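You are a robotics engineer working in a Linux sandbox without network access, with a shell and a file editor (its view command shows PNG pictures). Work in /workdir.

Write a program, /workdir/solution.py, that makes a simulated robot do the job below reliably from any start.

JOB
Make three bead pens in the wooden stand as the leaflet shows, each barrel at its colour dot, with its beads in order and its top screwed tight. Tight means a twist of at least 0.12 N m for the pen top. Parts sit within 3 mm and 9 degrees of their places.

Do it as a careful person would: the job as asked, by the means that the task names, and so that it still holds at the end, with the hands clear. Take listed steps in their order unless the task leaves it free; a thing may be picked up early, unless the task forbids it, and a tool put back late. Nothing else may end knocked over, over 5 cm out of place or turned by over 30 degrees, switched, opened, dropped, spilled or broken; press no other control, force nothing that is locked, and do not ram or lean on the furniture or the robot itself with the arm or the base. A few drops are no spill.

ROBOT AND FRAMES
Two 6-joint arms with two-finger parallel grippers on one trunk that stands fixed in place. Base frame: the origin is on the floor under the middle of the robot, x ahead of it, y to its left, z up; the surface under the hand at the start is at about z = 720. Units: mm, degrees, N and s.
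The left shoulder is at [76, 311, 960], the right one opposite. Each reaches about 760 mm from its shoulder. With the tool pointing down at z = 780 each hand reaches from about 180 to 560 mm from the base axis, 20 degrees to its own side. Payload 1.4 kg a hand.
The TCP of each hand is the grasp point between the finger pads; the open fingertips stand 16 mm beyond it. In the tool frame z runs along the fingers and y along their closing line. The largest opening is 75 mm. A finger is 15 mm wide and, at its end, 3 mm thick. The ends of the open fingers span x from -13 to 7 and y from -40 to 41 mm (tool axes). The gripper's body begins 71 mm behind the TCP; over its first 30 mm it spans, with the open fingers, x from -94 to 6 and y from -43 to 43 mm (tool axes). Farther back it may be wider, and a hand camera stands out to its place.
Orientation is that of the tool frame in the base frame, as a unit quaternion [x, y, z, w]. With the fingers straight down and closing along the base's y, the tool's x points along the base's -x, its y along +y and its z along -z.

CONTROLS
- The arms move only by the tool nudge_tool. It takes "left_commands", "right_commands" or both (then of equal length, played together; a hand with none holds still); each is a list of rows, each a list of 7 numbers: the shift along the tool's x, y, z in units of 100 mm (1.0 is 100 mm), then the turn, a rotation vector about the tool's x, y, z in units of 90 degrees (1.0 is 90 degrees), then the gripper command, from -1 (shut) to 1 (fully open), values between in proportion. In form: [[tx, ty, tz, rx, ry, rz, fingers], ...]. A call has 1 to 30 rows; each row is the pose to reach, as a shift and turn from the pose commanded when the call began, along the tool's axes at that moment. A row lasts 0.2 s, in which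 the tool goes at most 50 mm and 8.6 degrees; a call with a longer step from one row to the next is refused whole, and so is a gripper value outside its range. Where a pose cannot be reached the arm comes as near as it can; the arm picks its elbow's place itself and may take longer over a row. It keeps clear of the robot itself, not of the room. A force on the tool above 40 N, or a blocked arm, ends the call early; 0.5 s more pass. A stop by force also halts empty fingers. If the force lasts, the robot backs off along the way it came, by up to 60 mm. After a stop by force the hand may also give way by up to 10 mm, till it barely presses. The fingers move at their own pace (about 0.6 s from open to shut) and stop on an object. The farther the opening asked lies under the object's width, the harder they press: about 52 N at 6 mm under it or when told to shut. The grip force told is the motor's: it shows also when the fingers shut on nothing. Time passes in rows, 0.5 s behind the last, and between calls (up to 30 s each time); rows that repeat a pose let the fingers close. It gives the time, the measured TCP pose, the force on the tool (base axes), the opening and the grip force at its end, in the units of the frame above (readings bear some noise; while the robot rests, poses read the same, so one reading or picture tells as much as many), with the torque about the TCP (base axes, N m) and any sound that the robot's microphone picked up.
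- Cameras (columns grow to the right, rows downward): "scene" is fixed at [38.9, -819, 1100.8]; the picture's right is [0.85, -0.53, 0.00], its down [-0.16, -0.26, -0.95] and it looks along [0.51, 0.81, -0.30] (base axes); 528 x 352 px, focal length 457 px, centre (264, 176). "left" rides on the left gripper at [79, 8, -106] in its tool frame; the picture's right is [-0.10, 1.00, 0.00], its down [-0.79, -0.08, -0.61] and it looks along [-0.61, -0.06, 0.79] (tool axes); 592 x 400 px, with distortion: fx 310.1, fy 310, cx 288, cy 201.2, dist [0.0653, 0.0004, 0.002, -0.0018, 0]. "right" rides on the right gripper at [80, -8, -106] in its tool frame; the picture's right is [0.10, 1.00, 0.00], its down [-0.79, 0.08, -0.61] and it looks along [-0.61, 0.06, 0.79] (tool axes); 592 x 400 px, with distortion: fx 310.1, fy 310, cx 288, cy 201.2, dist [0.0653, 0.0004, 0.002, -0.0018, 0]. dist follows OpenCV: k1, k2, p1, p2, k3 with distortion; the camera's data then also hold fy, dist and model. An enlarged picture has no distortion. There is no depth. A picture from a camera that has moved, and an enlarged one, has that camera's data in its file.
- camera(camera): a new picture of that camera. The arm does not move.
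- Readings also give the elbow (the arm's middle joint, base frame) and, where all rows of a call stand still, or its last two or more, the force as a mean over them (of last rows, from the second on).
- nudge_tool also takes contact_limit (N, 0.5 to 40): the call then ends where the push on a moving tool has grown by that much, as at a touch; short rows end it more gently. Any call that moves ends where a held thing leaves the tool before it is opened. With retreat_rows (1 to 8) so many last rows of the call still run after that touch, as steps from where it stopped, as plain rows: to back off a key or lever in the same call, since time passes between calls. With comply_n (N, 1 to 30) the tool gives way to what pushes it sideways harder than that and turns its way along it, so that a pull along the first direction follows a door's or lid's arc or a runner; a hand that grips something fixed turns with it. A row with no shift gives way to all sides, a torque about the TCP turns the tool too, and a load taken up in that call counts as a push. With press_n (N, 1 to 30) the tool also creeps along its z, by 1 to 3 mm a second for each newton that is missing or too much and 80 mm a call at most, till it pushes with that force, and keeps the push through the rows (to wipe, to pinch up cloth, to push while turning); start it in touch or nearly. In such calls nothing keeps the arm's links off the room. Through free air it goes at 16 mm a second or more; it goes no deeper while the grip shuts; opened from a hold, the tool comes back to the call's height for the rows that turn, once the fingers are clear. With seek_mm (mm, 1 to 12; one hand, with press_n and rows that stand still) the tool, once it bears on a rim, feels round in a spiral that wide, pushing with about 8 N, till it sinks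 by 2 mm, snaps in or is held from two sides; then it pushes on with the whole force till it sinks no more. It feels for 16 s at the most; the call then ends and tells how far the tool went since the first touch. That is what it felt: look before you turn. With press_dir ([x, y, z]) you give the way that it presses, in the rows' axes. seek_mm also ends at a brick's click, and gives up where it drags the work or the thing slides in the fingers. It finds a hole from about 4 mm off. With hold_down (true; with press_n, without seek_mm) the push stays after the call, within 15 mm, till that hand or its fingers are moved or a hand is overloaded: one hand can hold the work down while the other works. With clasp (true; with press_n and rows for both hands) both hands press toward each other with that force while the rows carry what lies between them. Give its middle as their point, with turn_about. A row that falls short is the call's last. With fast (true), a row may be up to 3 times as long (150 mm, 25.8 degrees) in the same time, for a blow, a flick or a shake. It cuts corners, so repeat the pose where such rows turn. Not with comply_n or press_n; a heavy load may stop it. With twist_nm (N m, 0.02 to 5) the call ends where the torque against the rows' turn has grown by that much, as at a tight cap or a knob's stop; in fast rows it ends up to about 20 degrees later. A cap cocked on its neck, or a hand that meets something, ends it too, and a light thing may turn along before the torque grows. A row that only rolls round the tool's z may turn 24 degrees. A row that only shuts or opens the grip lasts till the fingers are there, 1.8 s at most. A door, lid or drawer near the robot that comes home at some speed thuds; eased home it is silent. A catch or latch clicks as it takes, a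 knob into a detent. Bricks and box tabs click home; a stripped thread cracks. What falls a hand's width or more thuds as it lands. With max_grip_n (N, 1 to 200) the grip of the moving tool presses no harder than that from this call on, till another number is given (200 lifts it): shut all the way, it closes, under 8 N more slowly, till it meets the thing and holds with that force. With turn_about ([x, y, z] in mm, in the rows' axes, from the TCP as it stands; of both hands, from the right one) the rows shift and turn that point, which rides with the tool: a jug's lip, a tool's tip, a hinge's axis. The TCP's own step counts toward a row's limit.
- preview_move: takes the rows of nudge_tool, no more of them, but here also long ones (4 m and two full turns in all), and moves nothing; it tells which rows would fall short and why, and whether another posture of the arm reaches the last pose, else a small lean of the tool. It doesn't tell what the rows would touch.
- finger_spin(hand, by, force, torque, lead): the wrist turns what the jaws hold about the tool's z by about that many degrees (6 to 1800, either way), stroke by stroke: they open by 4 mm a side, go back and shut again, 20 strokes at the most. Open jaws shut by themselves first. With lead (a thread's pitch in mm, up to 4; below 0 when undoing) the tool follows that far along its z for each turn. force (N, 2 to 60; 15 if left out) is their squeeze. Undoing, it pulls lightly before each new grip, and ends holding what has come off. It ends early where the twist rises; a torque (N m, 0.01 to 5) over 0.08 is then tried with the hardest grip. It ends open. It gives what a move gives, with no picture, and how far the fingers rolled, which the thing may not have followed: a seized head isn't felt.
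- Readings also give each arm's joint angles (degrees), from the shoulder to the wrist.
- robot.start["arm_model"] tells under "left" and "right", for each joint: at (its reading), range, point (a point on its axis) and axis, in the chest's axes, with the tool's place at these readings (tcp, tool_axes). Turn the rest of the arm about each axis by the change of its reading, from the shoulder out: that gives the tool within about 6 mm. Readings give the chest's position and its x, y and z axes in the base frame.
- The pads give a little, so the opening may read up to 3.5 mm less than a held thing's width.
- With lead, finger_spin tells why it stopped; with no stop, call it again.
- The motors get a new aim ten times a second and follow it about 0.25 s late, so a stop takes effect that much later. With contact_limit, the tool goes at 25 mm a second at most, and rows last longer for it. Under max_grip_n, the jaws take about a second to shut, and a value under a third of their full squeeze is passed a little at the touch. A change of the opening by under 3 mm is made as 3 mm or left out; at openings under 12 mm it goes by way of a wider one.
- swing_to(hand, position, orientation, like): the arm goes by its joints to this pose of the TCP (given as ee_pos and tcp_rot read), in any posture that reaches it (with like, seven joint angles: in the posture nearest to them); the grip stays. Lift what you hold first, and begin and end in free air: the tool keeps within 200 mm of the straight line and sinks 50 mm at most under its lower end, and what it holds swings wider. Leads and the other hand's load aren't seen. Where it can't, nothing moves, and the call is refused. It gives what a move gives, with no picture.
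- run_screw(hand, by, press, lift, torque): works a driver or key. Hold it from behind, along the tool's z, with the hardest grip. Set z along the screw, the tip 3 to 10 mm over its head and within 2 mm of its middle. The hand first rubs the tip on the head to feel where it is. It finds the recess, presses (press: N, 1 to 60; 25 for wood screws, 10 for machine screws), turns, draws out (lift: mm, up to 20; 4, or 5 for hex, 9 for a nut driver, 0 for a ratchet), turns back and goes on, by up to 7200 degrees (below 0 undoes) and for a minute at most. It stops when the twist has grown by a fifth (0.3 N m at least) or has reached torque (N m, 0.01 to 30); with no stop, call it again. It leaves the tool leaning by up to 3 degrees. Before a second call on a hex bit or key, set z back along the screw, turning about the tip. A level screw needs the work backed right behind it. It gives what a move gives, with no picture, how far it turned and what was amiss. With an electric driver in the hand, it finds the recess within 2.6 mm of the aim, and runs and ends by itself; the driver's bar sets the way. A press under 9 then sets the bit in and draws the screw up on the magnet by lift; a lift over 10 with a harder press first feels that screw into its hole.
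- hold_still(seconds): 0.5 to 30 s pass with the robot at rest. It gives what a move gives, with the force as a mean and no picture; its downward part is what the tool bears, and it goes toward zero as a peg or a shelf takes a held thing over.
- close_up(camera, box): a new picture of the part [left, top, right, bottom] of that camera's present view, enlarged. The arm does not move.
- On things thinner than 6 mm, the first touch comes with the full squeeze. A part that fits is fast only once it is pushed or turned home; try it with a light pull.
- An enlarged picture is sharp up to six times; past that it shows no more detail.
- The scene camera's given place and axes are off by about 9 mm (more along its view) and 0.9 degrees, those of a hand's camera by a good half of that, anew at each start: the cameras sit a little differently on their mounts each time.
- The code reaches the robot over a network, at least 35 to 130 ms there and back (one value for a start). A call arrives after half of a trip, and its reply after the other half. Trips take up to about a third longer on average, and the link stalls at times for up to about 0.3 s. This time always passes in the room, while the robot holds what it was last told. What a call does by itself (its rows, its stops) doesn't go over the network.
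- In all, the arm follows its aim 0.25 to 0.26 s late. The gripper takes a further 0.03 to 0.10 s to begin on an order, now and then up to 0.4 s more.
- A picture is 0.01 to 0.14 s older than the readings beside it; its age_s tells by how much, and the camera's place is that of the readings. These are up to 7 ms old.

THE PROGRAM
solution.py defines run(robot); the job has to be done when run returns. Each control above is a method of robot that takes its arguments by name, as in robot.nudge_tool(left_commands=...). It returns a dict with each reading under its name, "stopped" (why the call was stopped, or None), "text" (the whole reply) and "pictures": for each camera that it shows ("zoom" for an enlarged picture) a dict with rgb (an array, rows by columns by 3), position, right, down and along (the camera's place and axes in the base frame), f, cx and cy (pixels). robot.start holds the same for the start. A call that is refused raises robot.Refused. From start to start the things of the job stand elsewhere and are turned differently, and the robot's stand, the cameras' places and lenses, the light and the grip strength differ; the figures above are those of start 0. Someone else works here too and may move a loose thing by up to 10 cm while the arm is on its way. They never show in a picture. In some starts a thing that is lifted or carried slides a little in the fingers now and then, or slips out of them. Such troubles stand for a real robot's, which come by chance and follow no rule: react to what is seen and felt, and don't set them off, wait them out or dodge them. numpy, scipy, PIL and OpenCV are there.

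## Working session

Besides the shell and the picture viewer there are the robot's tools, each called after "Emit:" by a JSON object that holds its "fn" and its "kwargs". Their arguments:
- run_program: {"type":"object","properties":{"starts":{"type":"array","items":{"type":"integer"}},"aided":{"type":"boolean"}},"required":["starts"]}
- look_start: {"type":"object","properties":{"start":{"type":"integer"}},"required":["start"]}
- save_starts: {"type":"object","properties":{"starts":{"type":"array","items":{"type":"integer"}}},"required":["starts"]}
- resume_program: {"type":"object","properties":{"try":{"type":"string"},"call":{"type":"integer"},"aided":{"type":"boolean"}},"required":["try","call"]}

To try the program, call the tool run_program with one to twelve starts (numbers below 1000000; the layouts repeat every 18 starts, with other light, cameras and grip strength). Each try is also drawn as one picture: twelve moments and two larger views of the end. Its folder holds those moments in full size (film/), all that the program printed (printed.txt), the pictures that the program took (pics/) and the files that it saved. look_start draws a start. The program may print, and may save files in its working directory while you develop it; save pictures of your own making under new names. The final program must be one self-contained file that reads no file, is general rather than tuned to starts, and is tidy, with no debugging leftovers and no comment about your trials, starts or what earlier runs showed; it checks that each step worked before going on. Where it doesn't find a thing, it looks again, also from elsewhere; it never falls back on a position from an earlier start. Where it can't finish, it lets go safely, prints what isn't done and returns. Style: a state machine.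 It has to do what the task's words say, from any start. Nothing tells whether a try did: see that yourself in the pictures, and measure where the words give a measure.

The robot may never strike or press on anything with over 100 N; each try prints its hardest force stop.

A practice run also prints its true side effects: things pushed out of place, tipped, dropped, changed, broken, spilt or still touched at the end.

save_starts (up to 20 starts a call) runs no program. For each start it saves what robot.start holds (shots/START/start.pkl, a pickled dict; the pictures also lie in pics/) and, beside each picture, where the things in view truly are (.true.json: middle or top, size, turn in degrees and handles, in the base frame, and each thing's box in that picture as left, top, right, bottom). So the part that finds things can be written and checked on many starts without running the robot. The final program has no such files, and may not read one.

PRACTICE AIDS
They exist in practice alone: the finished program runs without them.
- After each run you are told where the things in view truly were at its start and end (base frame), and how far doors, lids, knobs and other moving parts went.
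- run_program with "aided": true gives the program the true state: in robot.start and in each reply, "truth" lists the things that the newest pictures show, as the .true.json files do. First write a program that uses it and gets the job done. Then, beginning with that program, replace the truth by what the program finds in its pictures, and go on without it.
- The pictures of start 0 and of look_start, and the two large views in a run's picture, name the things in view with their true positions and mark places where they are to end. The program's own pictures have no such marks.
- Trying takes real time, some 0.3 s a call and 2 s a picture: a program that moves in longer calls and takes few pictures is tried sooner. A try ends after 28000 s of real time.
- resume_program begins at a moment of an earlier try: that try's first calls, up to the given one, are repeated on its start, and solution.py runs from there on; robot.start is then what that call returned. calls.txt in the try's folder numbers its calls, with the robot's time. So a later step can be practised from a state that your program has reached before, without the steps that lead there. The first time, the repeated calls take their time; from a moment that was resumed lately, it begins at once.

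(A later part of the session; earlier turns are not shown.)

View /tmp/m.png

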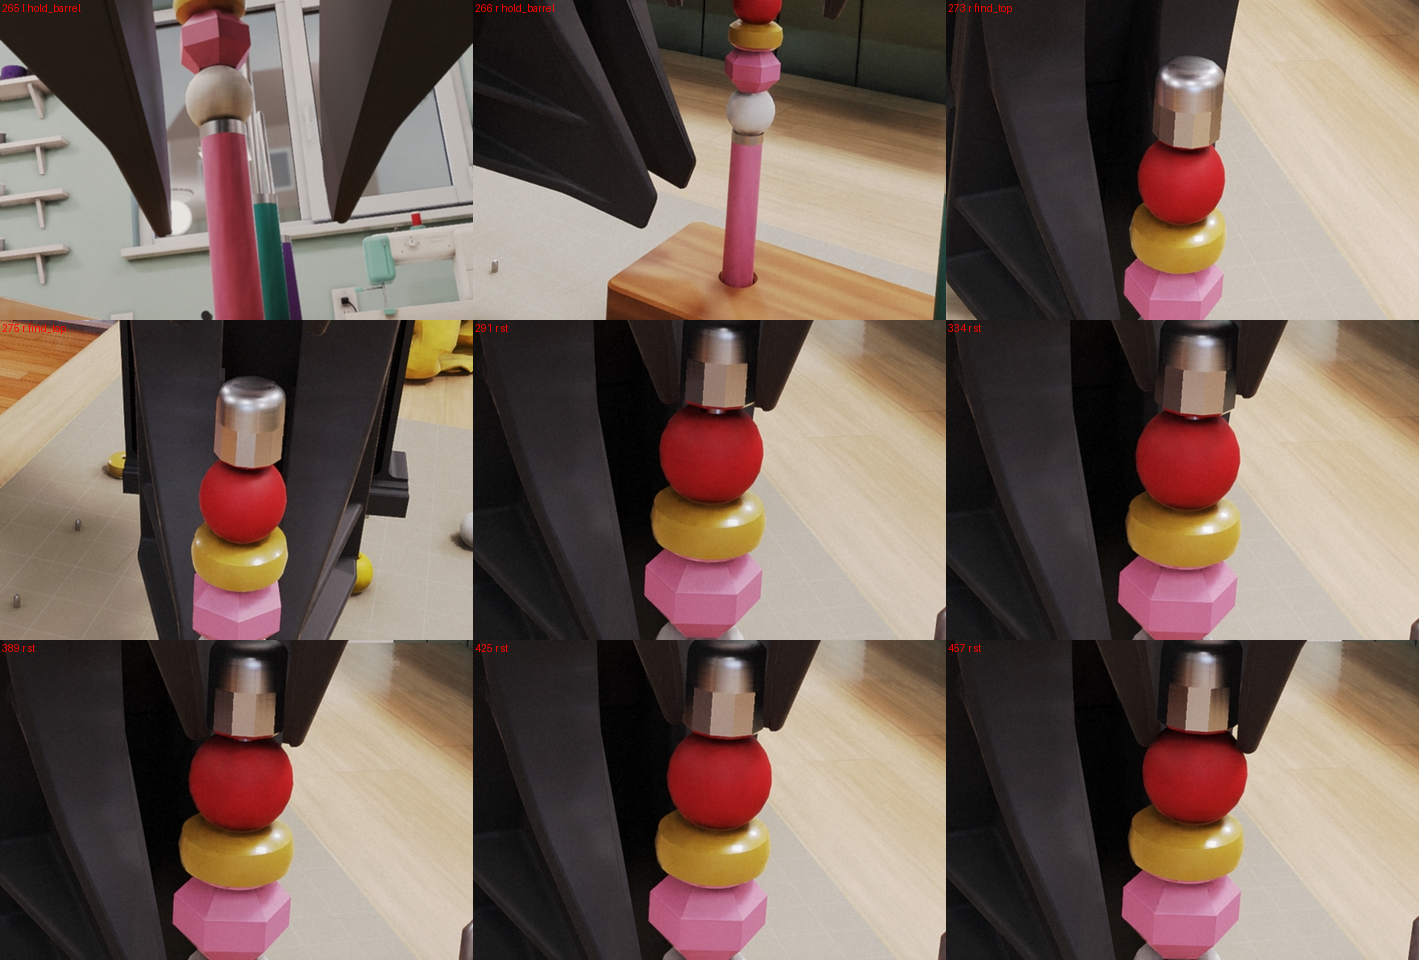

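```bash
cd /workdir; wc -l src/*.py dev/*.py; cat b.sh; cat src/00_head.py src/05_things.py
```

```text
    73 src/00_head.py
    96 src/05_things.py
   366 src/10_arm.py
   185 src/20_view.py
   232 src/30_find.py
    81 src/40_calibrate.py
   212 src/50_room.py
   116 src/55_grips.py
   148 src/60_survey.py
   235 src/70_work.py
    32 dev/an1.py
    42 dev/an2.py
    33 dev/arm0.py
     7 dev/calls.py
    25 dev/d1.py
    35 dev/d2.py
    22 dev/d3.py
    54 dev/data.py
    61 dev/devlib.py
    16 dev/e1.py
    74 dev/hooks.py
     9 dev/jl.py
    26 dev/kin.py
    35 dev/lib0.py
    11 dev/pics.py
    20 dev/r1.py
    12 dev/sheet.py
    53 dev/t_barrel.py
    36 dev/t_barrel0.py
    91 dev/t_bead.py
    21 dev/t_motion.py
    29 dev/t_pen.py
    14 dev/t_screw.py
    17 dev/t_survey.py
     9 dev/t_survey2.py
  2528 total
#!/bin/bash
cd /workdir; cat src/[0-8]*.py "$@" > solution.py; python3 -m py_compile solution.py
"""Makes three bead pens in the wooden stand, in the order of the leaflet.

Units are mm and degrees, in the robot's base frame.
"""
import itertools
from dataclasses import dataclass, field
from functools import cached_property

import cv2
import numpy as np
from scipy.spatial import cKDTree
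from scipy.spatial.transform import Rotation

UP = np.array([0.0, 0.0, 1.0])


class Trouble(Exception):
    """A step did not work; the state machine decides what follows."""


def unit(v):
    return v / np.linalg.norm(v, axis=-1, keepdims=True)


def wrap(angle, period=360.0):
    return (angle + period / 2) % period - period / 2


def heading(v):
    return np.degrees(np.arctan2(v[..., 1], v[..., 0]))


def level(angle):
    """The level unit vector with this heading."""
    a = np.radians(angle)
    return np.stack([np.cos(a), np.sin(a), np.zeros_like(a)], axis=-1)


def turn(axis, angle):
    """Rotation matrices about one unit axis, for one angle or many."""
    x, y, z = axis
    cross = np.array([[0, -z, y], [z, 0, -x], [-y, x, 0]])
    a = np.radians(np.asarray(angle, float))[..., None, None]
    return np.eye(3) + np.sin(a) * cross + (1 - np.cos(a)) * (cross @ cross)


def spin(rotvec):
    return Rotation.from_rotvec(rotvec, degrees=True).as_matrix()


def rotvec(matrix):
    return Rotation.from_matrix(matrix).as_rotvec(degrees=True)


def frame(axis):
    """The least turn that takes the upright to this axis."""
    hinge = np.cross(UP, axis) + [1e-9, 0, 0]
    return turn(unit(hinge), np.degrees(np.arccos(np.clip(axis[2], -1, 1))))


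def circle(radius, z=0.0, count=24, start=0.0):
    return radius * level(start + np.arange(count) * 360 / count) + z * UP


def attitude(yaw, tilt):
    """Tool axes with level jaws and the fingers leaning from straight down toward the heading yaw."""
    return turn(UP, yaw) @ turn((0, -1, 0), tilt) @ np.diag([-1.0, 1.0, -1.0])


def yaw_and_tilt(axes):
    yaw = heading(axes[:, 1]) - 90
    return wrap(yaw), np.degrees(np.arctan2(axes[:, 2] @ level(yaw), -axes[2, 2]))


# ---------------------------------------------------------------- the things of the job

TABLE_Z = 720.0
MAT_Z = 726.0
BENCH = np.array([[140.0, -640.0], [760.0, 640.0]])


@dataclass(frozen=True)
class Shape:
    """A part with its axis along z: the profile lists (radius, height above its middle)."""
    width: float
    height: float
    profile: tuple
    sides: int = 24

    def hull(self, facing=0.0):
        return np.vstack([circle(r, z, self.sides, facing + 180 / self.sides) for r, z in self.profile])

    @property
    def mouth(self):
        """How far from the middle the bore begins."""
        return self.height / 2 - 0.7


def mirrored(*profile):
    return tuple((r, side * z) for r, z in profile for side in (1, -1))


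ROUND = Shape(16.0, 14.0, mirrored((8, 0), (7.7, 2.1), (6.9, 4.0), (5.6, 5.7), (3.9, 7)))
FACETED = Shape(16.0, 14.0, mirrored((9.2, 1.0), (5.0, 7)), 6)
FLAT = Shape(18.0, 8.0, mirrored((9, 1.4), (7.4, 2.9), (4.5, 4)))
CAP = Shape(12.0, 14.0, ((6.1, -7), (6.1, 4.3), (5.5, 5.8), (4.2, 7)), 12)
BORE = 1.9

# Shape and colour (relative to the mat) of each kind of loose part.
KINDS = {
    "white": (ROUND, (0.98, 1.02, 1.12)),
    "red": (ROUND, (0.80, 0.15, 0.17)),
    "blue": (ROUND, (0.20, 0.39, 0.89)),
    "yellow": (ROUND, (0.98, 0.89, 0.22)),
    "green": (ROUND, (0.29, 0.66, 0.35)),
    "pink": (FACETED, (0.99, 0.62, 0.86)),
    "teal": (FACETED, (0.16, 0.60, 0.65)),
    "purple": (FACETED, (0.52, 0.29, 0.84)),
    "gold": (FLAT, (0.99, 0.90, 0.46)),
    "black": (FLAT, (0.21, 0.21, 0.24)),
    "top": (CAP, (0.85, 0.83, 0.86)),
}

# What goes on each barrel, from the bottom up.
LEAFLET = {
    "pink": ("white", "pink", "gold", "red", "top"),
    "teal": ("blue", "gold", "white", "teal", "top"),
    "purple": ("purple", "yellow", "green", "black", "top"),
}

STAND_TOP_Z = 766.0
SOCKET_FLOOR_Z = 732.0
SOCKET_RADIUS = 5.25
SOCKET_PITCH = 70.0
DOT_FROM_SOCKET = np.array([-27.0, 0.0, -15.0])
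BARREL_RADIUS = 5.0
BARREL_LENGTH = 84.0
ROD_RADIUS = 1.5
ROD_LENGTH = 56.0
COLLAR = 4.0

# Corners of what is fixed round the stand: x and y from its middle, z from the floor.
MAT = np.array([[-162, -419, TABLE_Z - 50], [116, 419, MAT_Z]])
TABLE = np.array([[-208, -900, TABLE_Z - 50], [400, 900, TABLE_Z]])
FIXTURES = np.array([
    [[-28, -106, MAT_Z], [28, 106, STAND_TOP_Z]],
    [[-35, -112, MAT_Z], [35, 112, MAT_Z + 10]],
    [[64, -347, MAT_Z], [96, -193, MAT_Z + 24]],
    [[-90, 480, TABLE_Z], [170, 720, TABLE_Z + 110]],
    [[215, -900, TABLE_Z], [600, 900, TABLE_Z + 380]],
])
RACK = np.array([80.0, -270.0, MAT_Z])
PINS = np.array([(x, y, MAT_Z) for x in (-110, -50, 10) for y in (190, 245, 300)])

# The slab that the arms stand on, with the margin that the robot keeps from it.
PLATE = np.array([[-200, -430, 803], [161, 430, 861]])

# A finger in the tool's frame: the rear corner of its tip, and (z, x of its front edge, thickness) up to its root.
FINGERTIP = np.array([6.0, 1.4, 16.0])
HEEL = FINGERTIP * [1, 0, 1]
TIP_WIDTH = 11.0
FINGER = ((16, -5, 3), (12, -9, 4), (7, -14, 5.5), (0, -21, 7), (-7, -28, 9.5), (-14, -35, 13), (-21, -42, 16.5),
          (-29, -51, 20), (-36, -61, 23), (-44, -78, 27), (-51, -92, 29), (-62, -92, 29))

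# Where between the pads a barrel is held still, at which tilt and height, and where a top is turned.
HOLD_POINT = np.array([1.0, 0.0, 12.0])
HOLD_TILT = 71.0
HOLD_Z = 786.0
TURN_POINT = np.array([0.0, 0.0, 11.0])
```

```bash
cd /workdir; cat src/10_arm.py
```

```text
# ---------------------------------------------------------------- arms

JOINTS = [0, 1, 3, 4, 5, 6]
BACKLASH = np.array([0.15, 0.04, 0.03, 0.03, 0.07, 0.05])
FRICTION_LAG = np.array([0.40, 1.20, 0.70, 0.85, 0.70, 0.70])
PULSE_LIMIT = np.array([0.0, 0.55, 0.45, 0.55, 0.55, 0.55])
FULL_OPENING = 75.0
STRETCHED = 68.0


class Chain:
    """Kinematics of one arm; every method takes one set of joint angles or many."""

    def __init__(self, model, chest, chest_axes):
        self.zero = np.array(model["at"])[JOINTS]
        self.limits = np.array(model["range"])[JOINTS]
        self.points = chest + np.array(model["point"])[JOINTS] @ chest_axes
        self.axes = unit(np.array(model["axis"])[JOINTS] @ chest_axes)
        self.tcp = chest + np.array(model["tcp"]) @ chest_axes
        self.tool = Rotation.from_matrix((np.array(model["tool_axes"]) @ chest_axes).T).as_matrix()
        self.base = self.points[0] * [1, 1, 0]

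    def links(self, q):
        rot, shift = np.broadcast_to(np.eye(3), q.shape[:-1] + (3, 3)), 0.0
        axes, points = [], []
        for j in range(6):
            axes.append(rot @ self.axes[j])
            points.append(rot @ self.points[j] + shift)
            rot = rot @ turn(self.axes[j], q[..., j] - self.zero[j])
            shift = points[j] - rot @ self.points[j]
        return rot @ self.tcp + shift, rot @ self.tool, np.stack(axes, -2), np.stack(points, -2)

    def pose(self, q):
        return self.links(q)[:2]

    def jacobian(self, q, point=np.zeros(3)):
        """Shift (mm) of a point of the tool and turn (degrees) of the tool per degree of each joint."""
        p, rot, axes, points = self.links(q)
        arms = (p + rot @ point)[..., None, :] - points
        return np.concatenate([np.radians(np.cross(axes, arms)), axes], -1).swapaxes(-1, -2)

    def load(self, q):
        """Rough torque of gravity on each joint, N m."""
        p, rot, axes, points = self.links(q)
        masses = [(1, 1.2, points[..., 1:3, :].mean(-2)), (2, 1.0, points[..., 2:4, :].mean(-2)),
                  (3, 0.45, points[..., 4, :]), (5, 1.0, p + rot @ [-35.0, 0.0, -110.0])]
        return sum((np.arange(6) <= last) * (axes * np.cross(at[..., None, :] - points, -UP)).sum(-1) * kg
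                   for last, kg, at in masses) * 9.81e-3

    def solve(self, p, rot):
        """Elbow-up joint angles for tool poses, and by how much they miss."""
        p, rot = np.asarray(p, float), np.asarray(rot, float)
        shape = np.broadcast_shapes(p.shape[:-1], rot.shape[:-2])
        q = np.broadcast_to([0.0, 25.0, 95.0, 30.0, 90.0, 0.0], shape + (6,)).copy()
        q[..., 0] = self.axes[0, 2] * heading(p - 120 * rot[..., 2] - self.base)
        weight = np.array([1, 1, 1, 4, 4, 4.0])
        for _ in range(40):
            at, axes = self.pose(q)
            twist = rotvec((rot @ axes.swapaxes(-1, -2)).reshape(-1, 3, 3)).reshape(shape + (3,))
            miss = np.concatenate([p - at, twist], -1) * weight
            if np.abs(miss).max() < 0.01:
                break
            jac = self.jacobian(q) * weight[:, None]
            normal = jac.swapaxes(-1, -2) @ jac + 0.02 * np.eye(6)
            step = np.linalg.solve(normal, jac.swapaxes(-1, -2) @ miss[..., None])[..., 0]
            step *= 25 / np.maximum(np.abs(step).max(-1, keepdims=True), 25)
            q = np.clip(q + step, self.limits[:, 0], self.limits[:, 1])
        return q, np.linalg.norm(miss, axis=-1)


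class Arm:
    """One arm with its gripper, driven joint by joint so that friction and sag can be made up for.

    q are the joint readings, aim the commanded joint angles, and errors the
    calibrated differences between the readings and the true arm.
    """

    # Joint offsets, joint flex, tool shift, camera shift, camera turn.
    USUAL_ERRORS = np.r_[np.zeros(6), 0, 0.04, 0.04, 0.3, 0.3, 0, np.zeros(9)]
    ERROR_SPREAD = np.r_[[0.7, 0.8, 1.0, 2.0, 2.0, 2.5], [1e-3, 0.05, 0.05, 0.4, 0.6, 1e-3],
                         [0.8] * 3, [6.0] * 3, [0.8] * 3]

    def __init__(self, robot, side):
        self.robot, self.side = robot, side
        self.sign = 1 if side == "left" else -1
        start = robot.start
        self.chain = Chain(start["arm_model"][side], np.array(start["chest position"]),
                           np.array(start["chest axes"]))
        picture = start["pictures"][side]
        self.lens = {key: picture[key] for key in ("f", "cx", "cy")}
        self.frame_size = np.array(picture["rgb"].shape[1::-1])
        self.mount_at = self.chain.tool.T @ (picture["position"] - self.chain.tcp)
        self.mount_axes = self.chain.tool.T @ camera_axes(picture)
        self.white = np.array([205.0, 197.0, 185.0])
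        self.errors = self.USUAL_ERRORS.copy()
        self.lag = np.array([-FRICTION_LAG, FRICTION_LAG])
        self.kick = np.zeros((2, 6))
        self.slack = np.zeros(6)
        self.q = self.chain.zero.copy()
        self.aim = self.q.copy()
        self.in_step = False
        self.read(start)
        self.opening = self.width

    # ---- readings

    def read(self, reply):
        self.reply = reply
        self.width = reply[self.side + "_grip_width"]
        self.squeeze = reply[self.side + "_grip_force"]
        self.force = np.array(reply[self.side + "_force"])
        self.torque = np.array(reply[self.side + "_ft_torque"])
        angles = np.array(reply[self.side + "_joint angles"])[JOINTS]
        axes = Rotation.from_quat(reply[self.side + "_tcp_rot"]).as_matrix()
        self.note(self.fit_joints(angles, np.array(reply[self.side + "_ee_pos"]), axes, 0.04))

    def fit_joints(self, angles, p, axes, angle_noise):
        at, rot = self.chain.pose(angles)
        design = np.vstack([self.chain.jacobian(angles) / 0.06, np.eye(6) / angle_noise])
        miss = np.r_[p - at, rotvec(axes @ rot.T), np.zeros(6)] / 0.06
        return angles + np.linalg.lstsq(design, miss, rcond=None)[0]

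    def note(self, q):
        self.slack = np.clip(self.slack + q - self.q, -BACKLASH, BACKLASH)
        self.q = q

    def bend(self, q, errors=None):
        errors = self.errors if errors is None else errors
        return errors[:6] + errors[6:12] * self.chain.load(q)

    def true_pose(self, q, errors=None):
        errors = self.errors if errors is None else errors
        p, rot = self.chain.pose(q + self.bend(q, errors))
        return p + rot @ errors[12:15], rot

    def camera_pose(self, q, errors=None):
        errors = self.errors if errors is None else errors
        p, rot = self.true_pose(q, errors)
        return p + rot @ (self.mount_at + errors[15:18]), rot @ self.mount_axes @ spin(errors[18:21])

    def pose(self):
        return self.true_pose(self.q - self.slack)

    def locate(self, point):
        p, rot = self.pose()
        return p + rot @ point

    def joints_for(self, p, rot):
        q, miss = self.chain.solve(p - rot @ self.errors[12:15], rot)
        return q - self.bend(q), miss

    # ---- commands

    def rows(self, aims):
        p0, rot0 = self.chain.pose(self.aim)
        p, rot = self.chain.pose(np.asarray(aims))
        jaws = np.full(len(p), np.clip(2 * self.opening / FULL_OPENING - 1, -1, 1))
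        return np.c_[(p - p0) @ rot0 / 100, rotvec(rot0.T @ rot) / 90, jaws].tolist()

    def resync(self):
        """Makes the commanded pose known again, after a call that ended early or fell short."""
        aim = self.q + self.lag.mean(0)
        p, rot = self.chain.pose(aim)
        try:
            self.read(self.robot.swing_to(hand=self.side, position=p.tolist(),
                                          orientation=Rotation.from_matrix(rot).as_quat().tolist(),
                                          like=np.insert(aim, 2, 0).tolist()))
        except self.robot.Refused:
            pass
        self.aim, self.in_step = aim, True

    def play(self, aims, **options):
        """Runs the joint aims as rows; tells whether all of them were reached."""
        if not self.in_step:
            self.resync()
        aims = np.clip(aims, self.chain.limits[:, 0] + 0.2, self.chain.limits[:, 1] - 0.2)
        rows, last = [], self.aim
        for aim in aims:
            (p0, p1), (rot0, rot1) = self.chain.pose(np.array([last, aim]))
            count = int(max(np.linalg.norm(p1 - p0) / 45, np.linalg.norm(rotvec(rot0.T @ rot1)) / 7.8)) + 1
            rows += [last + (aim - last) * k / count for k in range(1, count + 1)]
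            last = aim
        for first in range(0, len(rows), 30):
            batch = rows[first:first + 30]
            reply = self.robot.nudge_tool(**{self.side + "_commands": self.rows(batch)}, **options)
            self.aim = batch[-1]
            self.read(reply)
            if reply["stopped"] or "out of reach" in reply["text"]:
                self.in_step = False
                return False
        return True

    def follow(self, path, **options):
        """Follows a joint path, leading each joint by its friction lag."""
        aims, at, way = [], self.q.copy(), np.zeros(6)
        for q in path:
            moves = np.abs(q - at) > 0.2
            way = np.where(moves, np.sign(q - at), way)
            at = np.where(moves, q, at)
            aims.append(q + self.lead(way))
        before = self.q
        if not self.play(aims + [aims[-1]] * 2, **options):
            return False
        for j in np.flatnonzero(way):
            if len(path) < 3 or abs(path[-1][j] - path[-3][j]) > 0.3:
                if abs(self.q[j] - before[j]) > 0.3:
                    self.learn(j, way[j], self.aim[j] - self.q[j], 0.4)
                    self.slack[j] = way[j] * BACKLASH[j]
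        return True

    def lead(self, way):
        return self.lag.mean(0) + way * (self.lag[1] - self.lag[0]) / 2

    def learn(self, j, way, lag, rate):
        change = rate * np.clip(lag - self.lag[int(way > 0), j], -0.8, 0.8)
        self.lag[int(way > 0), j] += change
        self.lag[int(way < 0), j] += change / 2
        middle, half = self.lag[:, j].mean(), np.ptp(self.lag[:, j]) / 2
        self.lag[:, j] = middle + np.array([-1, 1]) * np.clip(half, 0.5 * FRICTION_LAG[j], 1.7 * FRICTION_LAG[j])

    def resting_aim(self):
        """The nearest aim at which no joint is about to slip."""
        middle, half = self.lag.mean(0), (self.lag[1] - self.lag[0]) / 2
        return self.q + middle + np.clip(self.aim - self.q - middle, -0.3 * half, 0.3 * half)

    def trim(self, step):
        """Turns joints by small steps: a short pulse makes a stuck joint slip only a little."""
        way, before = np.sign(step), self.q
        side = (way > 0).astype(int), np.arange(6)
        rest, edge = self.resting_aim(), self.q + self.lead(way)
        large = np.abs(step) > PULSE_LIMIT
        small = (way != 0) & ~large
        pulse = rest + (edge + way * self.kick[side] + step - rest) / 0.62
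        held = np.where(large, edge + step - 0.08 * way * FRICTION_LAG, rest)
        after = np.where(large, edge + step - 0.4 * way * FRICTION_LAG, rest + step / 2)
        aims = [held] * (3 * large.any()) + [np.where(small, pulse, held), after, after]
        if not self.play(aims):
            return False
        moved = (self.q - before) * way
        for j in np.flatnonzero(large):
            self.learn(j, way[j], held[j] - self.q[j], 0.5)
        short = np.where(moved < 0.04, 0.18, np.clip(0.6 * (np.abs(step) - moved), -0.25, 0.1))
        self.kick[side] = np.clip(self.kick[side] + small * short, -0.6, 0.8)
        for j in np.flatnonzero((way == 0) & (np.abs(self.q - before) > 0.12)):
            self.lag[:, j] -= np.clip(self.q[j] - before[j], -0.25, 0.25)
        return True

    def settle(self, goal, axes, point=np.zeros(3), way=UP, across=0.6, along=1.0, tries=14):
        """Brings a point of the tool to goal, within one tolerance along way and one across it."""
        scale = np.eye(6) / 2.5
        scale[:3, :3] = np.outer(way, way) / along + (np.eye(3) - np.outer(way, way)) / across
        effort = np.array([5.0, 2.5, 2.5, 0.8, 0.6, 1.0])
        least = np.array([0.25, 0.08, 0.12, 0.04, 0.04, 0.4])
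        for _ in range(tries):
            p, rot = self.pose()
            miss = scale @ np.r_[goal - p - rot @ point, rotvec(axes @ rot.T)]
            rise = miss[:3] @ way
            if max(np.linalg.norm(miss[:3] - rise * way), abs(rise), np.abs(miss[3:]).max() / 1.3) < 1:
                return True
            jac = scale @ self.chain.jacobian(self.q, point)
            free = np.ones(6, bool)
            while True:
                step = np.linalg.solve((jac * free).T @ (jac * free) + np.diag(0.1 * effort ** 2),
                                       (jac * free).T @ miss)
                worth = np.where(free, np.abs(step) / least, np.inf)
                if worth.min() > 1 or free.sum() == 1:
                    break
                free[worth.argmin()] = False
            if not self.trim(step + np.sign(step) * BACKLASH - free * self.slack):
                return False
        return False

    def arc(self, point, q=None):
        """How a point of the tool moves when the shoulder alone lowers it by 1 mm."""
        way = self.chain.jacobian(self.q if q is None else q, point)[:3, 1]
        return way / -way[2]

    def dip(self, depth, point, pace=2.5, again=False):
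        """Lowers a point of the tool by the shoulder alone, so that no other joint slips; tells how far it went."""
        shoulder, height = np.arange(6) == 1, self.locate(point)[2]
        step = shoulder * depth / -self.chain.jacobian(self.q, point)[2, 1]
        edge = np.where(shoulder, self.q + self.lead(np.sign(step)), self.resting_aim())
        if self.q[2] < STRETCHED:
            edge[2] = self.q[2] - 0.25 * np.sign(depth)
        edge = self.aim if again else edge
        shares = np.linspace(0, 1, int(abs(depth) / pace) + 2)[1:]
        self.play([edge + share * step for share in np.r_[shares, 1.0]])
        return height - self.locate(point)[2]

    def hover(self, goal, rot, point, height, across, along=2.5):
        """Brings a point of the tool to where a dip by height will take it to goal."""
        arc = self.arc(point, self.joints_for(goal - rot @ point, rot)[0])
        gate = goal - height * arc
        if np.linalg.norm(self.locate(point) - gate) > 8:
            self.go((gate - rot @ point, *yaw_and_tilt(rot)), pace=6)
        return self.settle(gate, rot, point, unit(arc), across, along)

    def sink(self, depth, point, patience=3):
        """Dips by depth even if the shoulder starts late; tells whether nothing stopped it."""
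        gone = self.dip(depth, point, pace=2.0)
        while gone < depth - 0.8 and patience:
            step = self.dip(3.0, point, again=True)
            gone, patience = gone + step, patience - (step < 1.2)
        return patience > 0

    def touch_down(self, point, z):
        """Sinks a point of the tool to a height, and on from there until something stops it."""
        if self.sink(self.locate(point)[2] - z, point, 2):
            any(self.dip(3.0, point, again=True) < 1.2 for _ in range(4))

    def route(self, stops, pace=25.0):
        """Joint path through (position, yaw, tilt) stops, curving round the arm's base, and its misses."""
        def polar(p, yaw, tilt):
            out = p - self.chain.base
            return np.array([np.hypot(*out[:2]), heading(out), p[2], wrap(yaw - heading(out)), tilt])

        p, rot = self.pose()
        last, knots = polar(p, *yaw_and_tilt(rot)), []
        for stop in stops:
            knot = polar(*stop)
            change = knot - last
            length = np.linalg.norm([change[0], np.radians(change[1]) * knot[0], change[2]])
            count = int(max(length / pace, np.hypot(change[1] + change[3], change[4]) / 5.5)) + 1
            knots += [last + change * k / count for k in range(1, count + 1)]
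            last = knot
        radius, azimuth, z, yaw, tilt = np.array(knots).T
        points = self.chain.base + radius[:, None] * level(azimuth) + z[:, None] * UP
        return self.joints_for(points, attitude(azimuth + yaw, tilt))

    def go(self, *stops, pace=25.0, **options):
        return self.follow(self.route(stops, pace)[0], **options)

    def shift(self, step, pace=10.0):
        p, rot = self.pose()
        return self.go((p + step, *yaw_and_tilt(rot)), pace=pace)

    def pivot(self, centre, point, yaw, tilt, pace=4.0, **options):
        """Turns the tool about the upright through centre, where a point of it stays."""
        start = yaw_and_tilt(self.pose()[1])[0]
        sweep = wrap(yaw - start)
        rot = attitude(start + np.linspace(0, sweep, int(abs(sweep) / pace) + 2)[1:], tilt)
        return self.follow(self.joints_for(centre - rot @ point, rot)[0], **options)

    def grip(self, opening, **options):
        self.opening = opening
        return self.play([self.resting_aim()] * 3, **options)

    # ---- pictures

    def look(self, zoom=1.0, at=None, centre=None):
        """A picture without distortion, enlarged round a point of the room or a pixel of the full view."""
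        half = self.frame_size / zoom / 2
        if at is not None:
            p, axes = self.camera_pose(self.q - self.slack)
            local = (at - p) @ axes
            centre = [self.lens["cx"], self.lens["cy"]] + self.lens["f"] * local[:2] / max(local[2], 1.0)
        centre = np.clip(half if centre is None else centre, half, self.frame_size - half)
        box = np.rint(np.r_[centre - half, centre + half]).astype(int).tolist()
        picture = self.robot.close_up(camera=self.side, box=box)["pictures"]["zoom"]
        return View(self, self.q - self.slack, picture)


def camera_axes(picture):
    return Rotation.from_matrix(np.c_[picture["right"], picture["down"], picture["along"]]).as_matrix()
```

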